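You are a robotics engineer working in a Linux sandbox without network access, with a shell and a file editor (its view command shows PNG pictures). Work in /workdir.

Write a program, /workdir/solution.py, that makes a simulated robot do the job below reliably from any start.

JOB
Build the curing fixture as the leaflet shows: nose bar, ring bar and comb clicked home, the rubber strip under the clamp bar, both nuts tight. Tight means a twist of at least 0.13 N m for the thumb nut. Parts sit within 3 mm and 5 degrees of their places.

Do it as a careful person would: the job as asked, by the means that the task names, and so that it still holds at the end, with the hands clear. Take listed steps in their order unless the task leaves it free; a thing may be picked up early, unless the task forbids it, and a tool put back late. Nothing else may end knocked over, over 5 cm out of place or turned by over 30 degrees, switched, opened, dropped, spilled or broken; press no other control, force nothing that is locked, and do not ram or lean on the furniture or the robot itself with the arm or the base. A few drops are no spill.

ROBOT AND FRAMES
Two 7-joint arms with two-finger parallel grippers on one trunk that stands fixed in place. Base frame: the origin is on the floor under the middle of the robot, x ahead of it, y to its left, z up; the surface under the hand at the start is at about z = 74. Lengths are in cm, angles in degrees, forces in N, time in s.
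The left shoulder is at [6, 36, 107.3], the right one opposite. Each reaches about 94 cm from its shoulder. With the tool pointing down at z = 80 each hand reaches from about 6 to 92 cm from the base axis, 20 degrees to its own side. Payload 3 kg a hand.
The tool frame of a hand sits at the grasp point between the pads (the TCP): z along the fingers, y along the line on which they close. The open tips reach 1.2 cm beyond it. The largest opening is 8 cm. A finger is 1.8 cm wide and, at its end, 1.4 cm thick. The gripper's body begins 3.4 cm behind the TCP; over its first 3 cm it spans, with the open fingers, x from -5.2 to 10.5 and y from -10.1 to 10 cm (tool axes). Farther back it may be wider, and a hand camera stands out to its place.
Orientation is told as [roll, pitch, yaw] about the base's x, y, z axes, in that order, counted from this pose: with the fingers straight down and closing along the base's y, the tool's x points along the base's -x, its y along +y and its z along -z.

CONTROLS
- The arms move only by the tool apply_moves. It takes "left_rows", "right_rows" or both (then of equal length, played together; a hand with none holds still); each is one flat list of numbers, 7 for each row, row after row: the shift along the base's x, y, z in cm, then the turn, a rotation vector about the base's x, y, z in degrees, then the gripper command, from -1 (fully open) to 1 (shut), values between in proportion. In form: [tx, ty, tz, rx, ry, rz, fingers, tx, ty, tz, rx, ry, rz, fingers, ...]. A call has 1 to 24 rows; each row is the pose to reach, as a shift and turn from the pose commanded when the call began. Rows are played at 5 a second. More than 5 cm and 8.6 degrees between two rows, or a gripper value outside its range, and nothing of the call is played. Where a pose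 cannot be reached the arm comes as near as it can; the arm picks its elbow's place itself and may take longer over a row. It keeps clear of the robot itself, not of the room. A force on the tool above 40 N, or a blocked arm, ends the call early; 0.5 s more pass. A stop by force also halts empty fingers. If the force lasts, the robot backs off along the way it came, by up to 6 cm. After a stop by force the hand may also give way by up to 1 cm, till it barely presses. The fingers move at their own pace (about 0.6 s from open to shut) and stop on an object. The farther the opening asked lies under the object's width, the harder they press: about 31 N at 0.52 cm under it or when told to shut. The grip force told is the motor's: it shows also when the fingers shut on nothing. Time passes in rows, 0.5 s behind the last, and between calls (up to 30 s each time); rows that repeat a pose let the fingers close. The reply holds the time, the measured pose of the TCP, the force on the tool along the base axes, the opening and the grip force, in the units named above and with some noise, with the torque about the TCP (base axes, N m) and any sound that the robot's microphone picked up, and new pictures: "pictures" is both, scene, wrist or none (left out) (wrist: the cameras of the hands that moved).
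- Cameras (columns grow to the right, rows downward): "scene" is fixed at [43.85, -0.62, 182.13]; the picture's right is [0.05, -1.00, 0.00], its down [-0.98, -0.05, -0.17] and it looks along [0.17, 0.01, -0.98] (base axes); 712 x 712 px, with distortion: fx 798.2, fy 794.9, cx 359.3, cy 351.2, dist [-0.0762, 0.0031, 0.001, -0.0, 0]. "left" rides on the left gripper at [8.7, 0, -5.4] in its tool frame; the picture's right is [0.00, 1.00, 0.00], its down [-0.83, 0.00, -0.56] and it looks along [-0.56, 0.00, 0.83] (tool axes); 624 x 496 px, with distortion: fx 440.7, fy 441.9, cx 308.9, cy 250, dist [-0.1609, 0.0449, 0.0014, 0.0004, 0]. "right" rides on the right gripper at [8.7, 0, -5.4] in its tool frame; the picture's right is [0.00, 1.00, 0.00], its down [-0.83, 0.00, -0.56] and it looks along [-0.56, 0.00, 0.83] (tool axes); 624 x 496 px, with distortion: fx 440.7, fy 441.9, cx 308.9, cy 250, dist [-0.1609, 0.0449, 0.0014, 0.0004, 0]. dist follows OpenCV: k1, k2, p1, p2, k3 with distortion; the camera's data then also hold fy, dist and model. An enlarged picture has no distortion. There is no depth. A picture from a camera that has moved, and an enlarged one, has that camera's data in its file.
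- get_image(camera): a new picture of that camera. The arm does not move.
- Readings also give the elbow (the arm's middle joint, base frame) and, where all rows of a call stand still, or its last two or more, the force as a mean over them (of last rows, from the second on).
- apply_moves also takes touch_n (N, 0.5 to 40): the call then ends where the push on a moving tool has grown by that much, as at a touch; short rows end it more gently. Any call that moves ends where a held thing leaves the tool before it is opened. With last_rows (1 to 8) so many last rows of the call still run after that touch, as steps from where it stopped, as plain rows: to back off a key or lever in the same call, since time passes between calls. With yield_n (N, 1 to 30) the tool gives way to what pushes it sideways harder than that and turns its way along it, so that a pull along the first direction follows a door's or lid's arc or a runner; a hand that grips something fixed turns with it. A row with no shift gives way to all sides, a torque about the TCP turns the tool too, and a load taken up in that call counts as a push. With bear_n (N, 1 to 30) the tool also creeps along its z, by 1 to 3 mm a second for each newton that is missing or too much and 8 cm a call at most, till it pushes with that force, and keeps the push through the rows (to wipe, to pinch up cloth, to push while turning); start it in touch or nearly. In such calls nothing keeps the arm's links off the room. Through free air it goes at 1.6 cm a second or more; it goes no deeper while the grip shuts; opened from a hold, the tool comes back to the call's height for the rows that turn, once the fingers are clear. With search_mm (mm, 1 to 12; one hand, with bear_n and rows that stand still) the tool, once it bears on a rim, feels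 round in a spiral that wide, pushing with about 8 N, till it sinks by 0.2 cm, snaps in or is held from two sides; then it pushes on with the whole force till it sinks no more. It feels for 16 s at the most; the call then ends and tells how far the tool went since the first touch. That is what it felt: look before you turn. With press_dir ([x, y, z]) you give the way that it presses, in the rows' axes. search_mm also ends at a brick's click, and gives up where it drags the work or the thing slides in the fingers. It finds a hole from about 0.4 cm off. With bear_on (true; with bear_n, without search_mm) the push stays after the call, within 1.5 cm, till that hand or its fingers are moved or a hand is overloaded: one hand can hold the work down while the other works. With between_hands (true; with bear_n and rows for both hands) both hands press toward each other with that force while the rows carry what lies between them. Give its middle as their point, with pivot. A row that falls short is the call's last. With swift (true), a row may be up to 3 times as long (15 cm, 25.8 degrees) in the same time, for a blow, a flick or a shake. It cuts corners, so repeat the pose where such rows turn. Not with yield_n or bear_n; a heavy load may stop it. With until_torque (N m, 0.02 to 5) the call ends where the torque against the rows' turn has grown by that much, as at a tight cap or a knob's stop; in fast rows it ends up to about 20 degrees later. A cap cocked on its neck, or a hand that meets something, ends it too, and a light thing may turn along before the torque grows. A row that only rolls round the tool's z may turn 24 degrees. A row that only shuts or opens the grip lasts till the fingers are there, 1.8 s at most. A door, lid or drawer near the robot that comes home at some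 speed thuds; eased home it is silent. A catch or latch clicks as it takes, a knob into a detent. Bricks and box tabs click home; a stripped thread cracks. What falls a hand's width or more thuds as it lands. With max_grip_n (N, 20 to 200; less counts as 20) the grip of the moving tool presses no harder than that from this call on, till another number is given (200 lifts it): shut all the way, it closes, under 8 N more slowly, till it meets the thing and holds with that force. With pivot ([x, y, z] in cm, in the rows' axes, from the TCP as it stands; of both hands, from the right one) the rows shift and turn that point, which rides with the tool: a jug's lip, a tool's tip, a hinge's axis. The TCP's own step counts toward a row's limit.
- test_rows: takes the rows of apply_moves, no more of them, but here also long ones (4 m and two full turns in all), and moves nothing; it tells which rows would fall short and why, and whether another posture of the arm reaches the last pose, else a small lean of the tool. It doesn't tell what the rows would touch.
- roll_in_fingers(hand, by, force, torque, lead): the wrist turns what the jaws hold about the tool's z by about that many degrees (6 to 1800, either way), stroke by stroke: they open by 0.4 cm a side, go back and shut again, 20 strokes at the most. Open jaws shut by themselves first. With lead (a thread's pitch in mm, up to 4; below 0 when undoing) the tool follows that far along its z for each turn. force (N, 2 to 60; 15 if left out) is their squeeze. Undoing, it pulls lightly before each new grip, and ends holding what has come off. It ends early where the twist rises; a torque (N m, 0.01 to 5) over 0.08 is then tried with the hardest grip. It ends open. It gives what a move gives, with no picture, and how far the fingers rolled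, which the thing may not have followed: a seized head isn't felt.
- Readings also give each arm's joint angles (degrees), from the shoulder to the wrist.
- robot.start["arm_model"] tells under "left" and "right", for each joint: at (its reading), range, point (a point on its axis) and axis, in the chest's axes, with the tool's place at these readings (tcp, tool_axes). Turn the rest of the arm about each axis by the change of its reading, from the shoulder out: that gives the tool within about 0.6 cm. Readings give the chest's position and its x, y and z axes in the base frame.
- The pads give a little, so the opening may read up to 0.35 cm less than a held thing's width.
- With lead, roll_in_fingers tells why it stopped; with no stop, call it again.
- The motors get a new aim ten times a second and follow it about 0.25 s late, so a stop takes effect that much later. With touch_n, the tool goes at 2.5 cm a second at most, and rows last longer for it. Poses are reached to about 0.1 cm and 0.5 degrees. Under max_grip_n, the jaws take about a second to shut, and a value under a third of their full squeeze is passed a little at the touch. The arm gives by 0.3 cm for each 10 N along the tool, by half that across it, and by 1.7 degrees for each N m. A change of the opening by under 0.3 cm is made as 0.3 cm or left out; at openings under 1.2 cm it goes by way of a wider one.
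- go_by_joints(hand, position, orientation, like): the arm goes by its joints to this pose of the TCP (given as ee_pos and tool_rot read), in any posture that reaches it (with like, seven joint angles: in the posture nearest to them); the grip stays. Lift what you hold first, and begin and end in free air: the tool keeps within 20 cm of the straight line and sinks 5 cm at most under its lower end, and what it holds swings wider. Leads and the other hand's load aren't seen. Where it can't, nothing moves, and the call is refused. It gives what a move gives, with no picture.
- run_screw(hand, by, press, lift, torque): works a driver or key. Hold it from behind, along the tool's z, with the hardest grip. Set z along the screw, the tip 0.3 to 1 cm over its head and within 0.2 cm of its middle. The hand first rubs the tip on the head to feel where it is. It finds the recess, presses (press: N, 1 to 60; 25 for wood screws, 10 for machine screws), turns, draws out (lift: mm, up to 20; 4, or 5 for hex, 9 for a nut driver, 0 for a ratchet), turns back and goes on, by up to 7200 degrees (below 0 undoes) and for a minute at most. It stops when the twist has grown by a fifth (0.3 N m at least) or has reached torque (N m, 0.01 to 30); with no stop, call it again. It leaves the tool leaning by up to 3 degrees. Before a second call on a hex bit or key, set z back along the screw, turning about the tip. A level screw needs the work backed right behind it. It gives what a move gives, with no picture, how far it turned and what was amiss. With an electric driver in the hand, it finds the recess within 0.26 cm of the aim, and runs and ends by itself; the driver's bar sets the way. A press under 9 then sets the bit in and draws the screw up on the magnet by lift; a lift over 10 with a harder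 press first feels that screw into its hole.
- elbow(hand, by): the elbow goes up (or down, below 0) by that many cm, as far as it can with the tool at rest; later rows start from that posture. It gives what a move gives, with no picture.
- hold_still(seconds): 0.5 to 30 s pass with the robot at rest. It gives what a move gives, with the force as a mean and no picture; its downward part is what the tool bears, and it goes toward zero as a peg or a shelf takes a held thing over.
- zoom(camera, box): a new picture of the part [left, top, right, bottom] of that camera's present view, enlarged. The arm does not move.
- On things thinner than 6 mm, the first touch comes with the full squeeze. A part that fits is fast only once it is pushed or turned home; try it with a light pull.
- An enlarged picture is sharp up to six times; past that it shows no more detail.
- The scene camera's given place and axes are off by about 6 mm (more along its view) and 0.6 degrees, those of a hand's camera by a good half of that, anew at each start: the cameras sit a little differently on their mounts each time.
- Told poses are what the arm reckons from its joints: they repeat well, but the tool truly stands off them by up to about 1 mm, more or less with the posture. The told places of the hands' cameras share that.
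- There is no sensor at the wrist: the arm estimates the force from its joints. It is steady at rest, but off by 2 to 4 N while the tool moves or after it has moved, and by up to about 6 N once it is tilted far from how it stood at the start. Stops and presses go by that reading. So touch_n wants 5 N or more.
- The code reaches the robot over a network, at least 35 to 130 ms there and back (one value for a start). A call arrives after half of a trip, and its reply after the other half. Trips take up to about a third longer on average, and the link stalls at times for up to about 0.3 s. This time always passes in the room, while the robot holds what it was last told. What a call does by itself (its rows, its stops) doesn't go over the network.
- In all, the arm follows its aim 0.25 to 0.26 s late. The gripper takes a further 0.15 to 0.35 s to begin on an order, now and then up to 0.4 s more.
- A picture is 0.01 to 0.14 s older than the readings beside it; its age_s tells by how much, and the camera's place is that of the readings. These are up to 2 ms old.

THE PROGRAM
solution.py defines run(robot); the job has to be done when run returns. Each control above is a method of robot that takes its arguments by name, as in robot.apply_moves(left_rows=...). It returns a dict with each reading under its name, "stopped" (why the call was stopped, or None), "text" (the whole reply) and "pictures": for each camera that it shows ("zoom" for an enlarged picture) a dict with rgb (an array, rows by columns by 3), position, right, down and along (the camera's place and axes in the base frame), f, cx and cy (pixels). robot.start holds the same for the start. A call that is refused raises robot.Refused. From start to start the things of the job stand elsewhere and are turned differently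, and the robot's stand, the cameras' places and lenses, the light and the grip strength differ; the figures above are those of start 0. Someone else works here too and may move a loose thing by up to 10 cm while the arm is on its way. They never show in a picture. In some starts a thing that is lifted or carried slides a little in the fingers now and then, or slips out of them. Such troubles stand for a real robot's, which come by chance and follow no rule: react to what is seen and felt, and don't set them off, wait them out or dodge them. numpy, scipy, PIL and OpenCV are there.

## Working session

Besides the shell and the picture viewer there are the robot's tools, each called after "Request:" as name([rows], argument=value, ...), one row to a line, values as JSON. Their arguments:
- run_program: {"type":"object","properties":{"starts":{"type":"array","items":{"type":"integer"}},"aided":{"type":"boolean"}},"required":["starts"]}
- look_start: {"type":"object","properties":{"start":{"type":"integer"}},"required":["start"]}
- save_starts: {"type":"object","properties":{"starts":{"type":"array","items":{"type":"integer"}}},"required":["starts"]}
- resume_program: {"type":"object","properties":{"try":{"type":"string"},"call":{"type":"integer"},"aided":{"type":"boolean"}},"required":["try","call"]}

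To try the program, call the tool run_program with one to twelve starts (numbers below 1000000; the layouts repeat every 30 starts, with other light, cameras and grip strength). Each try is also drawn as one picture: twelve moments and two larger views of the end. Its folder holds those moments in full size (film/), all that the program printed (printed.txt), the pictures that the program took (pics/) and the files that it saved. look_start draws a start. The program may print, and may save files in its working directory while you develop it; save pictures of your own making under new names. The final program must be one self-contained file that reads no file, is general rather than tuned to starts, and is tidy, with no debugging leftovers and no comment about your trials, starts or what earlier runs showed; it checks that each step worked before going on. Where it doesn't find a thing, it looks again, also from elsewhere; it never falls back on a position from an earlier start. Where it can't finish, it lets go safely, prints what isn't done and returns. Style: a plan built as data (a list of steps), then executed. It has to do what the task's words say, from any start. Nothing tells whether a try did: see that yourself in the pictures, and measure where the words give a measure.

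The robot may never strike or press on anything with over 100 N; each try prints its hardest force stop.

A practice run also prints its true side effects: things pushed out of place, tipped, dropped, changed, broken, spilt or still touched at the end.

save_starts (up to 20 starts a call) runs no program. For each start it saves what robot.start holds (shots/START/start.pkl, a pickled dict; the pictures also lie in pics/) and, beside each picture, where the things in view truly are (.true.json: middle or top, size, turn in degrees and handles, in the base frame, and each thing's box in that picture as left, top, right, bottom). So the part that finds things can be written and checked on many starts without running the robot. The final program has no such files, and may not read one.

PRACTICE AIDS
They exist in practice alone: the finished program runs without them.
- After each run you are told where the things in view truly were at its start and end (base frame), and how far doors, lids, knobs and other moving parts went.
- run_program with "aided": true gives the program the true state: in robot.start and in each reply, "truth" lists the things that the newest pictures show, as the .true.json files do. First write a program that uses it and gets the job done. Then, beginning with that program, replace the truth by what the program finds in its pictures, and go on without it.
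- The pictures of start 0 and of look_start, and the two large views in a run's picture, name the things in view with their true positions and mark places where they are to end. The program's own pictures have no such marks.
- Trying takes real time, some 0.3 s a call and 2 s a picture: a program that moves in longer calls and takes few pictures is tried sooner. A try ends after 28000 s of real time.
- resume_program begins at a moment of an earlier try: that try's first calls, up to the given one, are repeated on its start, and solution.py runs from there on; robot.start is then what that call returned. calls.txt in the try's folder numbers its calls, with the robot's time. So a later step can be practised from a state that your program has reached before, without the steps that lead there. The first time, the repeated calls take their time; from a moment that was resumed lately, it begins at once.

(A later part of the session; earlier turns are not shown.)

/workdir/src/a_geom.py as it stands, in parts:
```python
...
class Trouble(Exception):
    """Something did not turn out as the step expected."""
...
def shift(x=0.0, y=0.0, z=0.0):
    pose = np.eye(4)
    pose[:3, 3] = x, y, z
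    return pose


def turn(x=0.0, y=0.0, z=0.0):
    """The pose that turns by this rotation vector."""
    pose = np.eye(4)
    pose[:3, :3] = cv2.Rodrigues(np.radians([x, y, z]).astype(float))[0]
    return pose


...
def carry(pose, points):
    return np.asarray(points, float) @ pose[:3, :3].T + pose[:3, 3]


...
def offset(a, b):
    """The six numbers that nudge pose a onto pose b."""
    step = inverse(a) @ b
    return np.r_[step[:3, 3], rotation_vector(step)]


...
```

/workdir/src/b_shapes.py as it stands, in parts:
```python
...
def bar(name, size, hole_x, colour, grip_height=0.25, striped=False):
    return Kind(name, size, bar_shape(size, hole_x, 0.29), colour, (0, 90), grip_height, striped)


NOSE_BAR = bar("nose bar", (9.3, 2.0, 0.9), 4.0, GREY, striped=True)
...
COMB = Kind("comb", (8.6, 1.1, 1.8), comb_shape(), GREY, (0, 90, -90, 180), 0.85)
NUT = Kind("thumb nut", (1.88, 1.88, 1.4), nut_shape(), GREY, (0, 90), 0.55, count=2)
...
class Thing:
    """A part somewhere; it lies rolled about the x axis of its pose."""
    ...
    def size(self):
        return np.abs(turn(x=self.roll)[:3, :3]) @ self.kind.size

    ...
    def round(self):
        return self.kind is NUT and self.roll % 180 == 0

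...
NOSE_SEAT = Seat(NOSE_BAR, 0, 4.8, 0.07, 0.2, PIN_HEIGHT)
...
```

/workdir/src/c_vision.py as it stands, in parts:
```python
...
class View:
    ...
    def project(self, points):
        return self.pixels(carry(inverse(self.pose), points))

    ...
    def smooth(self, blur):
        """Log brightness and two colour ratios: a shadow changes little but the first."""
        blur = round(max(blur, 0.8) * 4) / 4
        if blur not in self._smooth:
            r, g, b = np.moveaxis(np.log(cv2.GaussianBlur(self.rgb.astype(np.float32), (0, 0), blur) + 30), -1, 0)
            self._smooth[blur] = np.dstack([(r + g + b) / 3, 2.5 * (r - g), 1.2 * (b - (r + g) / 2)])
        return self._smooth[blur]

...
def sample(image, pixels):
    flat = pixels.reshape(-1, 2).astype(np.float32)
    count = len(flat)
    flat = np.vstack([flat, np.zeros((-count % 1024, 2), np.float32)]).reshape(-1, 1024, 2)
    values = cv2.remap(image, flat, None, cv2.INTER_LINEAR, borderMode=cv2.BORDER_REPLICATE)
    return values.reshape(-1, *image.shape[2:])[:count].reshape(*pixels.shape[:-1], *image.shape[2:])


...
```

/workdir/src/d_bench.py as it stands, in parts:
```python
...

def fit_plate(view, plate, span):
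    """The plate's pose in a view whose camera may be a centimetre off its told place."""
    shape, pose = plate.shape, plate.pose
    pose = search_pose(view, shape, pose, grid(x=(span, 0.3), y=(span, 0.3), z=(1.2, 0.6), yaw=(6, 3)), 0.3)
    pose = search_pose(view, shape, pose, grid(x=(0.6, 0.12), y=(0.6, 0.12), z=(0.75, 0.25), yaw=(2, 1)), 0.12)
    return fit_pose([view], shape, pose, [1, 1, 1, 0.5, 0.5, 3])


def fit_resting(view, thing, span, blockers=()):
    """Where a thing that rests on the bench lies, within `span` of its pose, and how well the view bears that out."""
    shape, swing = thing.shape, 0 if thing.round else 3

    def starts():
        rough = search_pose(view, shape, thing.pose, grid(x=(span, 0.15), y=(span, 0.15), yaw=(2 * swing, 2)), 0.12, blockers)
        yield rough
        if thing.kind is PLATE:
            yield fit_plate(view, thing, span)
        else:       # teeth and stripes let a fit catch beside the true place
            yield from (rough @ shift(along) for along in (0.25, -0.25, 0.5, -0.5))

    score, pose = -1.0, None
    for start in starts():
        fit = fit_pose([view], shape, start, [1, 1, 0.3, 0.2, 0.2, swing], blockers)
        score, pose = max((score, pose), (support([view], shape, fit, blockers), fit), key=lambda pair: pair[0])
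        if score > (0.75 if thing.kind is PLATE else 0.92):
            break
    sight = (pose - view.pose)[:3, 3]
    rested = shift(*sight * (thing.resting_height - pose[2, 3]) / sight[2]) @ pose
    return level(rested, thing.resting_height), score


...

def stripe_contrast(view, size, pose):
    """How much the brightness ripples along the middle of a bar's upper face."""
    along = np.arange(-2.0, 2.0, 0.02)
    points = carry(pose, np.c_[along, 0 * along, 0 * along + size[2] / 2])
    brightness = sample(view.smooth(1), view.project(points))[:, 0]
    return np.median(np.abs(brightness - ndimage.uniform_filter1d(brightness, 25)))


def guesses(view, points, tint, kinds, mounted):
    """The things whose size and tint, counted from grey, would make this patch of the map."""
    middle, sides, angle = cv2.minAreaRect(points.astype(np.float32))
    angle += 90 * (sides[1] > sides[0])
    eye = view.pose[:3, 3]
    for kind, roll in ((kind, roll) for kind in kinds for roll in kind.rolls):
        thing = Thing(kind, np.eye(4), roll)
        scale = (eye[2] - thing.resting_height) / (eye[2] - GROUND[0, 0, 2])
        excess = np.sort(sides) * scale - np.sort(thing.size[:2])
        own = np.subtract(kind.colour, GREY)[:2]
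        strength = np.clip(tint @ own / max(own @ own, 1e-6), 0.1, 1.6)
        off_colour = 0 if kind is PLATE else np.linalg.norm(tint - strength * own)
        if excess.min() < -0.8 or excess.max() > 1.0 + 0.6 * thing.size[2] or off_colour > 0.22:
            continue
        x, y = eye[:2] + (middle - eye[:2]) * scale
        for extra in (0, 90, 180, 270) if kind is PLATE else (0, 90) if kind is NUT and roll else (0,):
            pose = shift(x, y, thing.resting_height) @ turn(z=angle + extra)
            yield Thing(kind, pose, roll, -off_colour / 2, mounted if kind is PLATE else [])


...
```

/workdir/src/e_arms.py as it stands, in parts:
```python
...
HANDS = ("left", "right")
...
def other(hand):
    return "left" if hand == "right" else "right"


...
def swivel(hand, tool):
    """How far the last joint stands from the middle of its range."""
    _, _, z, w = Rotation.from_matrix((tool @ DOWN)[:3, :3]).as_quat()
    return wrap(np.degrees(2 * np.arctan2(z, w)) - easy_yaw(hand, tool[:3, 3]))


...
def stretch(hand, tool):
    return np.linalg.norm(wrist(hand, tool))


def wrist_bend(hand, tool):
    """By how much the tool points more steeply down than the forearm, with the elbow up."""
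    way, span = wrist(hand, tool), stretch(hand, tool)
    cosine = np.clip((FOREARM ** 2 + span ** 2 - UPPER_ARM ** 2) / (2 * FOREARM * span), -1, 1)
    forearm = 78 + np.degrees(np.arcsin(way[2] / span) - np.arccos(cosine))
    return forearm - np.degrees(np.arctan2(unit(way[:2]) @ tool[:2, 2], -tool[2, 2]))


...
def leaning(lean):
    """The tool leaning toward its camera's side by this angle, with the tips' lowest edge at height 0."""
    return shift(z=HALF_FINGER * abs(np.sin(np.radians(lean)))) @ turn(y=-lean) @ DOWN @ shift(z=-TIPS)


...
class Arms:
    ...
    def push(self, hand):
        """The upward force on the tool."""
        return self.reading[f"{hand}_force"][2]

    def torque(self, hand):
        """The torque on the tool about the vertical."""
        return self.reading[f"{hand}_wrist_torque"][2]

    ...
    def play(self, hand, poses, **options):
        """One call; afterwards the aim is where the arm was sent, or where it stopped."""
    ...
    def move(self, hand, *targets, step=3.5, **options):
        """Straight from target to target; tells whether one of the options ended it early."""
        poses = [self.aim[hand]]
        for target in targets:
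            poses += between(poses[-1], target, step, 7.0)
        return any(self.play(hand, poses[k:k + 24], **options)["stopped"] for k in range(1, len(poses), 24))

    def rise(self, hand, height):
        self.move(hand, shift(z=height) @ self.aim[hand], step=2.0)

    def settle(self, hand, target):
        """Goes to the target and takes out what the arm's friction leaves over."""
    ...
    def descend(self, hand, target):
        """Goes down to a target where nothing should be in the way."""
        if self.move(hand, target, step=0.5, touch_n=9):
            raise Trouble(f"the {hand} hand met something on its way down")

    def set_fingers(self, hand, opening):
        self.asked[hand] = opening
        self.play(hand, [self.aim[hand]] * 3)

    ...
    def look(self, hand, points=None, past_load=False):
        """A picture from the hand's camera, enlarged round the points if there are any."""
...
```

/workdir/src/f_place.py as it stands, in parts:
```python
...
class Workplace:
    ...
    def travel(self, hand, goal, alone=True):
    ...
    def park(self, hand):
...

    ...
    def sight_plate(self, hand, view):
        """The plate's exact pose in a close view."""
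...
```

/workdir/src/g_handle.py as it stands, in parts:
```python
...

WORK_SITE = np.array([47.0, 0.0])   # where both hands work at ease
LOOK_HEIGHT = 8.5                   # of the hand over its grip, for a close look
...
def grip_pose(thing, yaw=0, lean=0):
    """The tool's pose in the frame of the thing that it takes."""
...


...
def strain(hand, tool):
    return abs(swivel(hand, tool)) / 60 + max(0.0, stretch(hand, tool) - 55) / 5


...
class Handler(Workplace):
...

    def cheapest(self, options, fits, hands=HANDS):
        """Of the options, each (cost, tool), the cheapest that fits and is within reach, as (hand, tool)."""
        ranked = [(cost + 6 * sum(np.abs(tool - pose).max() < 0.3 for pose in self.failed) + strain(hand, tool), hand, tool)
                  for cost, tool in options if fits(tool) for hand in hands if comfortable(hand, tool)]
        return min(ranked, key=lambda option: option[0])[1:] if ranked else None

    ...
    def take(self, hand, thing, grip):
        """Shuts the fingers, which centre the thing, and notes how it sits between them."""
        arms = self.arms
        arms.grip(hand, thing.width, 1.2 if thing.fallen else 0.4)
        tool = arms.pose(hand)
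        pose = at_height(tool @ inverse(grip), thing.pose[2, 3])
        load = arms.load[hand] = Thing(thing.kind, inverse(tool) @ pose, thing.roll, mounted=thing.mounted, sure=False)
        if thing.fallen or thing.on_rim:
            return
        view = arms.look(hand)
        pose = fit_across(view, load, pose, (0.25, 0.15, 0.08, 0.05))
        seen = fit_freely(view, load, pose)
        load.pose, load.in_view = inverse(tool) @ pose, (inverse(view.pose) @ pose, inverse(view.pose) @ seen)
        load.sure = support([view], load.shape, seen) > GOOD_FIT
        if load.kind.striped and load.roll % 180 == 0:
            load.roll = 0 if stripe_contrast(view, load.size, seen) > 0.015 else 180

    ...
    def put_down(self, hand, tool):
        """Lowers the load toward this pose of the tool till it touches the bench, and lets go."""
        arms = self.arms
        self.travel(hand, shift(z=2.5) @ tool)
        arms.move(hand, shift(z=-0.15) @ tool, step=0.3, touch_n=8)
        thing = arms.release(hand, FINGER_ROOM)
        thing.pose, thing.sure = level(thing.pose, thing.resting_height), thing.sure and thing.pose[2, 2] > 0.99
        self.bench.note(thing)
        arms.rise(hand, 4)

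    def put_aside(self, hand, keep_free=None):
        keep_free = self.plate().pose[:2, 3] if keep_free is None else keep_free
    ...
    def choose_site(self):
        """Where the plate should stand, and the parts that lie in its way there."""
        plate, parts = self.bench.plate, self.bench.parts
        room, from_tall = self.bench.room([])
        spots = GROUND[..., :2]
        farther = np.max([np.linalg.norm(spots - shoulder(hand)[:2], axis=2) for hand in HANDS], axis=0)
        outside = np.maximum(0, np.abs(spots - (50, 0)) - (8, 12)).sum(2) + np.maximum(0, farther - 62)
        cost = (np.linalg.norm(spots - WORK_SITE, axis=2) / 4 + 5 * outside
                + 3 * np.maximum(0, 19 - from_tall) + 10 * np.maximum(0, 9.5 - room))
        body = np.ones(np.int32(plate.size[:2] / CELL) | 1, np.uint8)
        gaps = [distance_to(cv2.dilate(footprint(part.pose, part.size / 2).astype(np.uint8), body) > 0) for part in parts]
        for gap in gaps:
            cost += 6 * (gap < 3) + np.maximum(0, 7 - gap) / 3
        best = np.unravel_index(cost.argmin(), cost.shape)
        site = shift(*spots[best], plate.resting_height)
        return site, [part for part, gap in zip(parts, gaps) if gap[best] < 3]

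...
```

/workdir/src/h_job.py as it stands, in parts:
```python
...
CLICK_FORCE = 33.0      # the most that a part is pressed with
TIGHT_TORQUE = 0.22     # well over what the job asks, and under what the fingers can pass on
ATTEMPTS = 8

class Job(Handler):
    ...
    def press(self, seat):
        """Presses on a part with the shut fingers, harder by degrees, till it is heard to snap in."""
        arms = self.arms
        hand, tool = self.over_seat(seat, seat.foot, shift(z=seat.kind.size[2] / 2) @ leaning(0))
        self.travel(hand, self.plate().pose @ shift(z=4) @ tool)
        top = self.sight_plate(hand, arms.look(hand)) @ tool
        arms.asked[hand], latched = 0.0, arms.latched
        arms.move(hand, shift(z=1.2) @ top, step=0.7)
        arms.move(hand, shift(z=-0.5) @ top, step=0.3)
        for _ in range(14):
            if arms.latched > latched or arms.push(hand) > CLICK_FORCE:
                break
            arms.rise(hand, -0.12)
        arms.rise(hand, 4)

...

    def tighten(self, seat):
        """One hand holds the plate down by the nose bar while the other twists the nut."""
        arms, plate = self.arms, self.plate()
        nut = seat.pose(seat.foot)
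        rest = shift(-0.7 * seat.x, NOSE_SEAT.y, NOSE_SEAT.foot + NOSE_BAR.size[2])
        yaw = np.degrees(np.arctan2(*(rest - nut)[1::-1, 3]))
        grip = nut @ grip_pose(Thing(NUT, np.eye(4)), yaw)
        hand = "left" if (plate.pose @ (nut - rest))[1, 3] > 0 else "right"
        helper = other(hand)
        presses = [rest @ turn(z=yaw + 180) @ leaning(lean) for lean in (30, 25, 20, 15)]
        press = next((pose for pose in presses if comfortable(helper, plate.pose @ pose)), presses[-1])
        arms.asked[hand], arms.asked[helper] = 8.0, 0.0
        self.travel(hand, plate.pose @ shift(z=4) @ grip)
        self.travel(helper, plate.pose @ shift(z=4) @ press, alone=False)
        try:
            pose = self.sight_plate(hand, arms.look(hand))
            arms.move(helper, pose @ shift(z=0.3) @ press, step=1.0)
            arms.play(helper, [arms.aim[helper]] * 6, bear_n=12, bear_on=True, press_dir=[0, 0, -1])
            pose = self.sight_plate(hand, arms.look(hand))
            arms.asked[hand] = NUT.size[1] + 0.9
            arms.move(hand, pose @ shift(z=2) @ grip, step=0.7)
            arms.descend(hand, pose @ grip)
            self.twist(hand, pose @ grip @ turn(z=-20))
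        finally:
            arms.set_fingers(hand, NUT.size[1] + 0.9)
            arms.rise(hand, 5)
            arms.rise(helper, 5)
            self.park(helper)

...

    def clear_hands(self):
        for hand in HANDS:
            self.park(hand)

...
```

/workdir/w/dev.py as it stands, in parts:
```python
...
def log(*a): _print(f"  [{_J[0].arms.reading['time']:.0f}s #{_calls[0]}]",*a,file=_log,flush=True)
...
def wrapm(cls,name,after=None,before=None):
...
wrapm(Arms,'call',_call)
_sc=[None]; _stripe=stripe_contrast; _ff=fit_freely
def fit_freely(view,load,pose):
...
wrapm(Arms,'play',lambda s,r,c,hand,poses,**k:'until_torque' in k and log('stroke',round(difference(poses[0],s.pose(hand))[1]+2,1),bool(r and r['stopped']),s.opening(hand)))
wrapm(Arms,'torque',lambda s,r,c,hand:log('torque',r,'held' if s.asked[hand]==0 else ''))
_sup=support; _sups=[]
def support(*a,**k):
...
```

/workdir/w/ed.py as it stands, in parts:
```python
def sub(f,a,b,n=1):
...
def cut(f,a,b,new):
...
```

```bash
cd /workdir && cat > w/t.py <<'E'
import sys; sys.path.insert(0,'w')
from ed import *
f='src/d_bench.py'
s=open(f).read()
a=s.index('def stripe_contrast('); b=s.index('def guesses(')
s=s[:a]+s[b:]
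open(f,'w').write(s)
sub(f,'''def fit_plate(view, plate, span):''','''def shows_stripes(view, size, pose):
    """Whether the brightness ripples along the middle of a bar's upper face."""
    along = np.arange(-2.0, 2.0, 0.02)
    points = carry(pose, np.c_[along, 0 * along, 0 * along + size[2] / 2])
    brightness = sample(view.smooth(1), view.project(points))[:, 0]
    return np.median(np.abs(brightness - ndimage.uniform_filter1d(brightness, 25))) > 0.02


def fit_plate(view, plate, span):''')
sub(f,'''    sight = (pose - view.pose)[:3, 3]
''','''    if thing.on_rim or thing.roll == 180:       # these show so few edges that they fit much else
        score -= 0.15
    if thing.kind is COMB and shows_stripes(view, thing.size, pose) != (thing.roll == 0):
        score -= 0.3
    sight = (pose - view.pose)[:3, 3]
''')
f='src/g_handle.py'
sub(f,"0 if stripe_contrast(view, load.size, seen) > 0.015 else 180","0 if shows_stripes(view, load.size, seen) else 180")
sub(f,"WORK_SITE = np.array([47.0, 0.0])","WORK_SITE = np.array([49.0, 0.0])")
sub(f,"np.abs(spots - (50, 0)) - (8, 12)","np.abs(spots - (51, 0)) - (5, 9)")
sub(f,'''    return abs(swivel(hand, tool)) / 60 + max(0.0, stretch(hand, tool) - 55) / 5
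''','''    return abs(swivel(hand, tool)) / 60 + max(0, stretch(hand, tool) - 55) / 5 + max(0, 15 - wrist_bend(hand, tool)) / 8
''')
sub(f,'''    def cheapest(self, options, fits, hands=HANDS):
        """Of the options, each (cost, tool), the cheapest that fits and is within reach, as (hand, tool)."""
        ranked = [(cost + 6 * sum(np.abs(tool - pose).max() < 0.3 for pose in self.failed) + strain(hand, tool), hand, tool)
''','''    def effort(self, hand, tool):
        """What speaks against a pose of the tool: the arm's strain, and earlier failures there."""
        return strain(hand, tool) + 6 * sum(np.abs(tool - pose).max() < 0.3 for pose in self.failed)

    def cheapest(self, options, fits, hands=HANDS):
        """Of the options, each (cost, tool), the cheapest that fits and is within reach, as (hand, tool)."""
        ranked = [(cost + self.effort(hand, tool), hand, tool)
''')
f='src/e_arms.py'
sub(f,'''    def set_fingers(self, hand, opening):''','''    def bear_down(self, hand, top, force):
        """Presses with the tool from this pose on, harder by degrees, up to this force or till something snaps in."""
        latched = self.latched
        self.move(hand, shift(z=1.2) @ top, step=0.7)
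        self.move(hand, shift(z=-0.015 * force) @ top, step=0.3)
        for _ in range(14):
            if self.latched > latched or self.push(hand) > force:
                break
            self.rise(hand, -0.12)

    def set_fingers(self, hand, opening):''')
f='src/h_job.py'
sub(f,"ATTEMPTS = 8","HOLD_FORCE = 12.0       # with which the plate is held down\nATTEMPTS = 12")
cut(f,'''        arms.asked[hand], latched = 0.0, arms.latched''','''        arms.rise(hand, 4)

    def run_down''','''        arms.asked[hand] = 0.0
        arms.bear_down(hand, top, CLICK_FORCE)
''')
sub(f,'''"""Presses on a part with the shut fingers, harder by degrees, till it is heard to snap in."""''','''"""Presses on a part with the shut fingers till it is heard to snap in."""''')
cut(f,'    def tighten(self, seat):','    def clear_hands(self):','''    def stance(self, seat):
        """The hand to twist a nut with, its pose on the plate, and that of the other hand on the nose bar."""
        plate, nut, options = self.plate().pose, seat.pose(seat.foot), []
        for x, lean in itertools.product((-3, 0, 3), (30, 22)):
            rest = shift(x, NOSE_SEAT.y, NOSE_SEAT.foot + NOSE_BAR.size[2])
            yaw = np.degrees(np.arctan2(*(rest - nut)[1::-1, 3]))
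            hand = "left" if (plate @ (nut - rest))[1, 3] > 0 else "right"
            grip, press = nut @ grip_pose(Thing(NUT, np.eye(4)), yaw), rest @ turn(z=yaw + 180) @ leaning(lean)
            cost = (30 - lean) / 4 - (plate @ rest)[0, 3] / 3 + self.effort(other(hand), plate @ press)
            options.append((cost, hand, grip, press))
        return min(options, key=lambda option: option[0])[1:]

    def tighten(self, seat):
        """One hand holds the plate down by the nose bar while the other twists the nut."""
        arms, plate = self.arms, self.plate()
        hand, grip, press = self.stance(seat)
        helper = other(hand)
        self.failed.append(plate.pose @ press)
        arms.asked[hand], arms.asked[helper] = 8.0, 0.0
        self.travel(hand, plate.pose @ shift(z=4) @ grip)
        self.travel(helper, plate.pose @ shift(z=4) @ press, alone=False)
        try:
            arms.bear_down(helper, self.sight_plate(hand, arms.look(hand)) @ press, 0.6 * HOLD_FORCE)
            arms.play(helper, [arms.aim[helper]] * 5, bear_n=HOLD_FORCE, bear_on=True, press_dir=[0, 0, -1])
            pose = self.sight_plate(hand, arms.look(hand))
            arms.asked[hand] = NUT.size[1] + 0.9
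            arms.move(hand, pose @ shift(z=2) @ grip, step=0.7)
            arms.descend(hand, pose @ grip)
            self.twist(hand, pose @ grip @ turn(z=-20))
            self.failed.pop()
        finally:
            arms.set_fingers(hand, NUT.size[1] + 0.9)
            arms.rise(hand, 5)
            arms.rise(helper, 5)
            self.park(helper)

    def twist(self, hand, start):
        """Stroke by stroke, till the nut has twice been felt to withstand the full twist at rest."""
        arms, slack, withstood = self.arms, [], 0
        for _ in range(24):
            arms.settle(hand, start)
            slack.append(arms.torque(hand))
            if arms.push(other(hand)) < HOLD_FORCE / 2:
                raise Trouble("the plate is not held down")
            arms.grip(hand, NUT.size[1])
            if arms.play(hand, [start @ turn(z=angle) for angle in range(2, 42, 2)], until_torque=TIGHT_TORQUE)["stopped"]:
                for _ in range(4):
                    arms.play(hand, [arms.aim[hand] @ turn(z=1.5)] * 3)
                    if arms.torque(hand) - np.mean(slack) > TIGHT_TORQUE:
                        withstood += 1
                        break
            if withstood == 2:
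                return
            arms.set_fingers(hand, NUT.size[1] + 0.9)
        raise Trouble("the thumb nut does not get tight")

''')
f='w/dev.py'
sub(f,"_stripe=stripe_contrast;","_stripe=shows_stripes;")
sub(f,"log('torque',r,'held' if s.asked[hand]==0 else '')","log('torque',r,'held' if s.asked[hand]==0 else '',s.push(other(hand)))")
sub(f,"_sup=support;","wrapm(Arms,'bear_down',lambda s,r,c,hand,top,force:log('bear_down',hand,force,s.push(hand),offset(top,s.pose(hand))[:3],s.reading[hand+'_joint angles'],round(wrist_bend(hand,top))))\n_sup=support;")
E
python3 w/t.py && w/build.sh w/dev.py && cd w && export OMP_NUM_THREADS=1 && (python3 plan_mc.py 0 0 031_ 029_ 021_start7 022_ > /tmp/a.txt &  python3 plan_mc.py 0 0 027_ 028_ > /tmp/b.txt; wait); cat /tmp/a.txt /tmp/b.txt
```

```text
2034 solution.py
031_start65 site [49.6  1.8] ['nose bar:[-3. -1.]t0'] 4s
031_start67 site [54.6 -1. ] ['ring bar:[-6.  1.]t0'] 5s
031_start68 site [49.8  0. ] ['clamp bar:[-3.  1.]t0'] 4s
031_start71 site [46.  -2.4] [] 3s
031_start74 site [46.  9.] ['clamp bar:[-6. -1.]t0'] 4s
031_start80 site [49.4  0. ] ['comb:[-3.  2.]t-35'] 3s
029_start33 site [46.  9.] [] 3s
029_start38 site [49.6  0. ] ['clamp bar:[-2.  0.]t-18'] 5s
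029_start41 site [46. -2.] [] 2s
029_start50 site [49.6  0. ] ['comb:[-3.  2.]t0'] 3s
021_start7 site [53.8  3. ] ['ring bar:[-6.  1.]t0'] 4s
022_start0 site [49.8 -4.8] [] 2s
022_start11 site [46.  -2.6] [] 2s
022_start20 site [49.4  0. ] ['comb:[-3.  2.]t0'] 3s
022_start28 site [49.  0.] [] 3s
022_start3 site [46.2  9. ] [] 4s
022_start8 site [49.6  0. ] ['clamp bar:[-3.  1.]t0'] 4s
027_start1 site [49.6 -3.8] [] 3s
027_start10 site [46.  0.] [] 3s
027_start12 site [46. -6.] [] 3s
027_start13 site [54.  -3.2] [] 4s
027_start14 site [46.  9.] ['clamp bar:[-6. -1.]t0'] 5s
027_start15 site [49.  0.] [] 2s
027_start16 site [47.8 -0.4] [] 3s
027_start2 site [46.  -1.8] [] 2s
027_start4 site [47.8  0.6] [] 2s
027_start5 site [49.8  1.2] ['nose bar:[-3. -1.]t-33'] 3s
027_start6 site [55.6 -1.2] [] 2s
027_start9 site [49.6  0. ] [] 2s
028_start17 site [53.2  4.2] [] 2s
028_start18 site [56.4  0. ] [] 2s
028_start19 site [49.2  2.6] [] 2s
028_start21 site [49.8 -1.4] [] 2s
028_start22 site [47.6  4.6] [] 3s
028_start23 site [46. -3.] [] 4s
028_start24 site [46.   1.4] ['rubber strip:[-6.  0.]t0'] 5s
028_start25 site [46. -8.] [] 2s
028_start26 site [49.  0.] ['ring bar:[-5. -3.]t0'] 3s
028_start27 site [56.  -0.6] [] 3s
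028_start29 site [51.6 -6. ] [] 2s
```

Request:
run_program(starts=[131,133,138,126,147,144])

```text
start 131: the program ran to its end; ended at 1036 s after 547 calls; force stops 0; side effects: none; picture: runs/034_start131/film.png
truly, at the start (base frame, cm): fixture plate middle [49.2, -18.4, 76.6], turned -99.0 degrees; rubber strip middle [61.7, 4.6, 74.4], turned -3.0 degrees; clamp bar middle [63.4, -9.2, 74.4], turned 62.0 degrees; slotted nose bar middle [68.7, -36.3, 74.4], turned -124.0 degrees; brass ring bar middle [54.6, 10.9, 74.4], turned 137.0 degrees; cord comb middle [50.4, -44.0, 74.5], turned 53.0 degrees; thumb nut middle [62.8, -19.8, 74.7], turned -175.0 degrees; thumb nut middle [73.8, -20.7, 74.7], turned 62.0 degrees; blue connector middle [64.0, 28.0, 77.2], turned -90.0 degrees; beige connector middle [64.0, 31.2, 77.2], turned -90.0 degrees; blue connector middle [64.0, 34.4, 77.2], turned -90.0 degrees; teal connector middle [64.0, 37.6, 77.2], turned -90.0 degrees; connector rack middle [64.0, 36.0, 74.8], turned -90.0 degrees; beige connector middle [64.0, 40.8, 77.2], turned -90.0 degrees; leaflet middle [90.1, -21.1, 87.3], turned -85.0 degrees; teal connector middle [64.0, 44.0, 77.2], turned -90.0 degrees
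truly, at the end (base frame, cm): fixture plate middle [46.6, -3.2, 76.6], turned 174.0 degrees; rubber strip middle [47.0, 1.5, 77.1], turned -6.0 degrees; clamp bar middle [47.0, 1.4, 77.9], turned -6.0 degrees; slotted nose bar middle [46.1, -8.0, 77.2], turned 174.0 degrees; brass ring bar middle [46.4, -4.8, 77.2], turned 174.0 degrees; cord comb middle [46.7, -1.8, 77.7], turned -6.0 degrees; thumb nut middle [51.2, 1.0, 79.0], turned 27.0 degrees; thumb nut middle [42.9, 1.9, 79.0], turned 1.0 degrees; teal connector middle [64.0, 37.6, 77.2], turned -90.0 degrees; blue connector middle [64.0, 34.4, 77.2], turned -90.0 degrees; beige connector middle [64.0, 40.8, 77.2], turned -90.0 degrees; beige connector middle [64.0, 31.2, 77.2], turned -90.0 degrees; teal connector middle [64.0, 44.0, 77.2], turned -90.0 degrees; blue connector middle [64.0, 28.0, 77.2], turned -90.0 degrees; connector rack middle [64.0, 36.0, 74.8], turned -90.0 degrees; holder knob middle [73.5, 40.0, 75.4], turned -90.0 degrees
[535s #308]   the right hand shut to 0.0 cm on a part of 1.9 cm
[563s #328]   the thumb nut slipped out of the right hand
[1036s #547] The fixture is built.

start 133: the program ran to its end; ended at 1203 s after 639 calls; force stops 0; side effects: none; picture: runs/034_start133/film.png
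truly, at the start (base frame, cm): fixture plate middle [67.3, -7.2, 76.6], turned 125.0 degrees; rubber strip middle [58.1, 10.2, 74.4], turned 138.0 degrees; clamp bar middle [40.5, -0.2, 74.4], turned 12.0 degrees; slotted nose bar middle [55.9, -39.5, 74.4], turned 96.0 degrees; brass ring bar middle [52.2, -7.1, 74.4], turned 127.0 degrees; cord comb middle [50.0, -34.0, 74.5], turned 100.0 degrees; thumb nut middle [59.0, -20.8, 74.7], turned -51.0 degrees; thumb nut middle [64.6, -18.5, 74.7], turned -11.0 degrees; blue connector middle [64.0, 28.0, 77.2], turned -90.0 degrees; beige connector middle [64.0, 31.2, 77.2], turned -90.0 degrees; blue connector middle [64.0, 34.4, 77.2], turned -90.0 degrees; teal connector middle [64.0, 37.6, 77.2], turned -90.0 degrees; connector rack middle [64.0, 36.0, 74.8], turned -90.0 degrees; beige connector middle [64.0, 40.8, 77.2], turned -90.0 degrees; teal connector middle [64.0, 44.0, 77.2], turned -90.0 degrees; holder knob middle [73.5, 40.0, 75.4], turned -90.0 degrees
truly, at the end (base frame, cm): fixture plate middle [53.3, -2.5, 76.6], turned -14.0 degrees; rubber strip middle [52.1, -7.1, 77.1], turned 166.0 degrees; clamp bar middle [52.2, -7.1, 77.9], turned 166.0 degrees; slotted nose bar middle [54.4, 2.1, 77.2], turned -14.0 degrees; brass ring bar middle [53.7, -1.0, 77.2], turned 166.0 degrees; cord comb middle [53.0, -3.9, 77.7], turned -14.0 degrees; thumb nut middle [48.1, -6.1, 79.0], turned -67.0 degrees; thumb nut middle [56.3, -8.1, 79.0], turned 132.0 degrees; teal connector middle [64.0, 37.6, 77.2], turned -90.0 degrees; blue connector middle [64.0, 34.4, 77.2], turned -90.0 degrees; beige connector middle [64.0, 40.8, 77.2], turned -90.0 degrees; beige connector middle [64.0, 31.2, 77.2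], turned -90.0 degrees; teal connector middle [64.0, 44.0, 77.2], turned -90.0 degrees; blue connector middle [64.0, 28.0, 77.2], turned -90.0 degrees; connector rack middle [64.0, 36.0, 74.8], turned -90.0 degrees; holder knob middle [73.5, 40.0, 75.4], turned -90.0 degrees
[45s #32]  trace nose bar 0.00 0 (66.54,-6.64,75.66 h48.8) tilt [0.01 0.25] t001
[1203s #639] The fixture is built.

start 138: the program ran to its end; ended at 1055 s after 538 calls; force stops 1, the hardest at 40 N; side effects: none; picture: runs/034_start138/film.png
truly, at the start (base frame, cm): fixture plate middle [59.5, 4.7, 76.6], turned 62.0 degrees; rubber strip middle [60.1, 28.4, 74.4], turned 126.0 degrees; clamp bar middle [75.4, 26.4, 74.4], turned 157.0 degrees; slotted nose bar middle [46.2, 1.2, 74.4], turned 77.0 degrees; brass ring bar middle [63.1, 18.6, 74.4], turned -161.0 degrees; cord comb middle [55.3, -12.6, 74.5], turned 19.0 degrees; thumb nut middle [43.8, 18.5, 74.7], turned -77.0 degrees; thumb nut middle [62.7, -17.5, 74.7], turned -161.0 degrees; blue connector middle [59.0, 43.0, 77.2], turned -90.0 degrees; beige connector middle [59.0, 46.2, 77.2], turned -90.0 degrees; blue connector middle [59.0, 49.4, 77.2], turned -90.0 degrees; teal connector middle [59.0, 52.6, 77.2], turned -90.0 degrees; connector rack middle [59.0, 51.0, 74.8], turned -90.0 degrees; beige connector middle [59.0, 55.8, 77.2], turned -90.0 degrees; teal connector middle [59.0, 59.0, 77.2], turned -90.0 degrees; holder knob middle [68.5, 55.0, 75.4], turned -90.0 degrees
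truly, at the end (base frame, cm): fixture plate middle [56.3, 0.8, 76.6], turned -7.0 degrees; rubber strip middle [55.7, -3.9, 77.1], turned 173.0 degrees; clamp bar middle [55.7, -3.8, 77.9], turned 173.0 degrees; slotted nose bar middle [56.8, 5.6, 77.2], turned -7.0 degrees; brass ring bar middle [56.4, 2.4, 77.2], turned 173.0 degrees; cord comb middle [56.1, -0.6, 77.7], turned -6.0 degrees; thumb nut middle [51.5, -3.4, 79.0], turned -95.0 degrees; thumb nut middle [59.9, -4.3, 79.0], turned 14.0 degrees; connector rack middle [59.0, 51.0, 74.8], turned -90.0 degrees; beige connector middle [59.0, 55.8, 77.2], turned -90.0 degrees; teal connector middle [59.0, 59.0, 77.2], turned -90.0 degrees
[48s #34]   the left arm was stopped: stopped in row 1 (left hand): the force on the tool passed its limit at 40 N (the readings are from after the stop); the commanded pose is now the measured one
[82s #55]   the plate slipped out of the right hand
[1055s #538] The fixture is built.

start 126: the program ran to its end; ended at 1007 s after 526 calls; force stops 0; side effects: none; picture: runs/034_start126/film.png
truly, at the start (base frame, cm): fixture plate middle [63.2, -1.1, 76.6], turned -136.0 degrees; rubber strip middle [45.4, 21.6, 74.4], turned 71.0 degrees; clamp bar middle [60.3, 13.4, 74.4], turned -6.0 degrees; slotted nose bar middle [64.4, -17.4, 74.4], turned 27.0 degrees; brass ring bar middle [40.2, 1.3, 74.4], turned -139.0 degrees; cord comb middle [48.9, 3.7, 74.5], turned -97.0 degrees; thumb nut middle [48.2, -23.5, 74.7], turned 88.0 degrees; thumb nut middle [49.5, -17.7, 74.7], turned 88.0 degrees; blue connector middle [59.0, 38.0, 77.2], turned -90.0 degrees; beige connector middle [59.0, 41.2, 77.2], turned -90.0 degrees; blue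 connector middle [59.0, 44.4, 77.2], turned -90.0 degrees; teal connector middle [59.0, 47.6, 77.2], turned -90.0 degrees; connector rack middle [59.0, 46.0, 74.8], turned -90.0 degrees; leaflet middle [86.9, -0.9, 87.3], turned -86.0 degrees; beige connector middle [59.0, 50.8, 77.2], turned -90.0 degrees; holder knob middle [68.5, 50.0, 75.4], turned -90.0 degrees
truly, at the end (base frame, cm): fixture plate middle [49.9, -6.9, 76.6], turned 178.0 degrees; rubber strip middle [50.0, -2.2, 77.1], turned 179.0 degrees; clamp bar middle [50.1, -2.2, 77.9], turned -1.0 degrees; slotted nose bar middle [49.7, -11.7, 77.2], turned -2.0 degrees; brass ring bar middle [49.8, -8.5, 77.2], turned 178.0 degrees; cord comb middle [49.9, -5.5, 77.7], turned -2.0 degrees; thumb nut middle [54.2, -2.3, 79.0], turned -17.0 degrees; thumb nut middle [45.8, -2.1, 79.0], turned 29.0 degrees; blue connector middle [59.0, 38.0, 77.2], turned -90.0 degrees; beige connector middle [59.0, 41.2, 77.2], turned -90.0 degrees; blue connector middle [59.0, 44.4, 77.2], turned -90.0 degrees; teal connector middle [59.0, 47.6, 77.2], turned -90.0 degrees; beige connector middle [59.0, 50.8, 77.2], turned -90.0 degrees; connector rack middle [59.0, 46.0, 74.8], turned -90.0 degrees
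[45s #33]   the right hand shut to 0.0 cm on a part of 1.8 cm
[1007s #526] The fixture is built.

start 147: the program ran to its end; ended at 1249 s after 664 calls; force stops 0; side effects: none; picture: runs/034_start147/film.png
truly, at the start (base frame, cm): fixture plate middle [61.7, -3.3, 76.6], turned 38.0 degrees; rubber strip middle [38.9, 0.4, 74.4], turned -27.0 degrees; clamp bar middle [67.7, 9.4, 74.4], turned -8.0 degrees; slotted nose bar middle [42.9, 9.6, 74.4], turned -19.0 degrees; brass ring bar middle [43.2, -8.6, 74.4], turned 22.0 degrees; cord comb middle [50.1, -3.3, 74.5], turned -92.0 degrees; thumb nut middle [67.6, -20.9, 74.7], turned 93.0 degrees; thumb nut middle [50.1, -26.5, 74.7], turned -116.0 degrees; blue connector middle [59.0, 38.0, 77.2], turned -90.0 degrees; leaflet middle [86.9, -8.8, 87.3], turned -91.0 degrees; connector rack middle [59.0, 46.0, 74.8], turned -90.0 degrees
truly, at the end (base frame, cm): fixture plate middle [55.4, -0.7, 76.6], turned -11.0 degrees; rubber strip middle [54.6, -5.4, 77.1], turned 170.0 degrees; clamp bar middle [54.5, -5.4, 77.9], turned -11.0 degrees; slotted nose bar middle [56.3, 4.0, 77.2], turned -11.0 degrees; brass ring bar middle [55.7, 0.8, 77.2], turned 169.0 degrees; cord comb middle [55.2, -2.1, 77.7], turned -11.0 degrees; thumb nut middle [58.7, -6.1, 79.0], turned -39.0 degrees; thumb nut middle [50.4, -4.6, 79.0], turned -79.0 degrees; blue connector middle [59.0, 38.0, 77.2], turned -90.0 degrees; beige connector middle [59.0, 41.2, 77.2], turned -90.0 degrees; blue connector middle [59.0, 44.4, 77.2], turned -90.0 degrees; connector rack middle [59.0, 46.0, 74.8], turned -90.0 degrees
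[148s #87]   the right hand shut to 0.0 cm on a part of 2.0 cm
[1249s #664] The fixture is built.

start 144: the program ran to its end; ended at 1084 s after 582 calls; force stops 0; side effects: none; picture: runs/034_start144/film.png
truly, at the start (base frame, cm): fixture plate middle [45.7, 0.0, 76.6], turned 47.0 degrees; rubber strip middle [68.3, 0.7, 74.4], turned 87.0 degrees; clamp bar middle [70.0, 30.6, 74.4], turned 39.0 degrees; slotted nose bar middle [54.3, -12.7, 74.4], turned -154.0 degrees; brass ring bar middle [54.4, 16.5, 74.4], turned 16.0 degrees; cord comb middle [59.4, -19.8, 74.5], turned -162.0 degrees; thumb nut middle [56.8, 0.9, 74.7], turned 96.0 degrees; thumb nut middle [42.5, -12.9, 74.7], turned -116.0 degrees; blue connector middle [59.0, 43.0, 77.2], turned -90.0 degrees; beige connector middle [59.0, 46.2, 77.2], turned -90.0 degrees; blue connector middle [59.0, 49.4, 77.2], turned -90.0 degrees; teal connector middle [59.0, 52.6, 77.2], turned -90.0 degrees; connector rack middle [59.0, 51.0, 74.8], turned -90.0 degrees; beige connector middle [59.0, 55.8, 77.2], turned -90.0 degrees; teal connector middle [59.0, 59.0, 77.2], turned -90.0 degrees; holder knob middle [68.5, 55.0, 75.4], turned -90.0 degrees
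truly, at the end (base frame, cm): fixture plate middle [45.9, 1.5, 76.6], turned -11.0 degrees; rubber strip middle [45.1, -3.2, 77.1], turned 169.0 degrees; clamp bar middle [45.0, -3.1, 77.9], turned -11.0 degrees; slotted nose bar middle [46.8, 6.2, 77.2], turned -11.0 degrees; brass ring bar middle [46.2, 3.1, 77.2], turned -11.0 degrees; cord comb middle [45.6, 0.1, 77.7], turned 169.0 degrees; thumb nut middle [49.2, -3.9, 79.0], turned -163.0 degrees; thumb nut middle [40.9, -2.4, 79.0], turned 69.0 degrees; blue connector middle [59.0, 43.0, 77.2], turned -90.0 degrees; connector rack middle [59.0, 51.0, 74.8], turned -90.0 degrees
[287s #206]  push rubber strip ('rubber strip', array([-5.99,  0.31]), 'left', '(68.15,0.57,74.40 h87.0)', '(62.16,0.88,74.40 h87.0)')
[1084s #582] The fixture is built.
```

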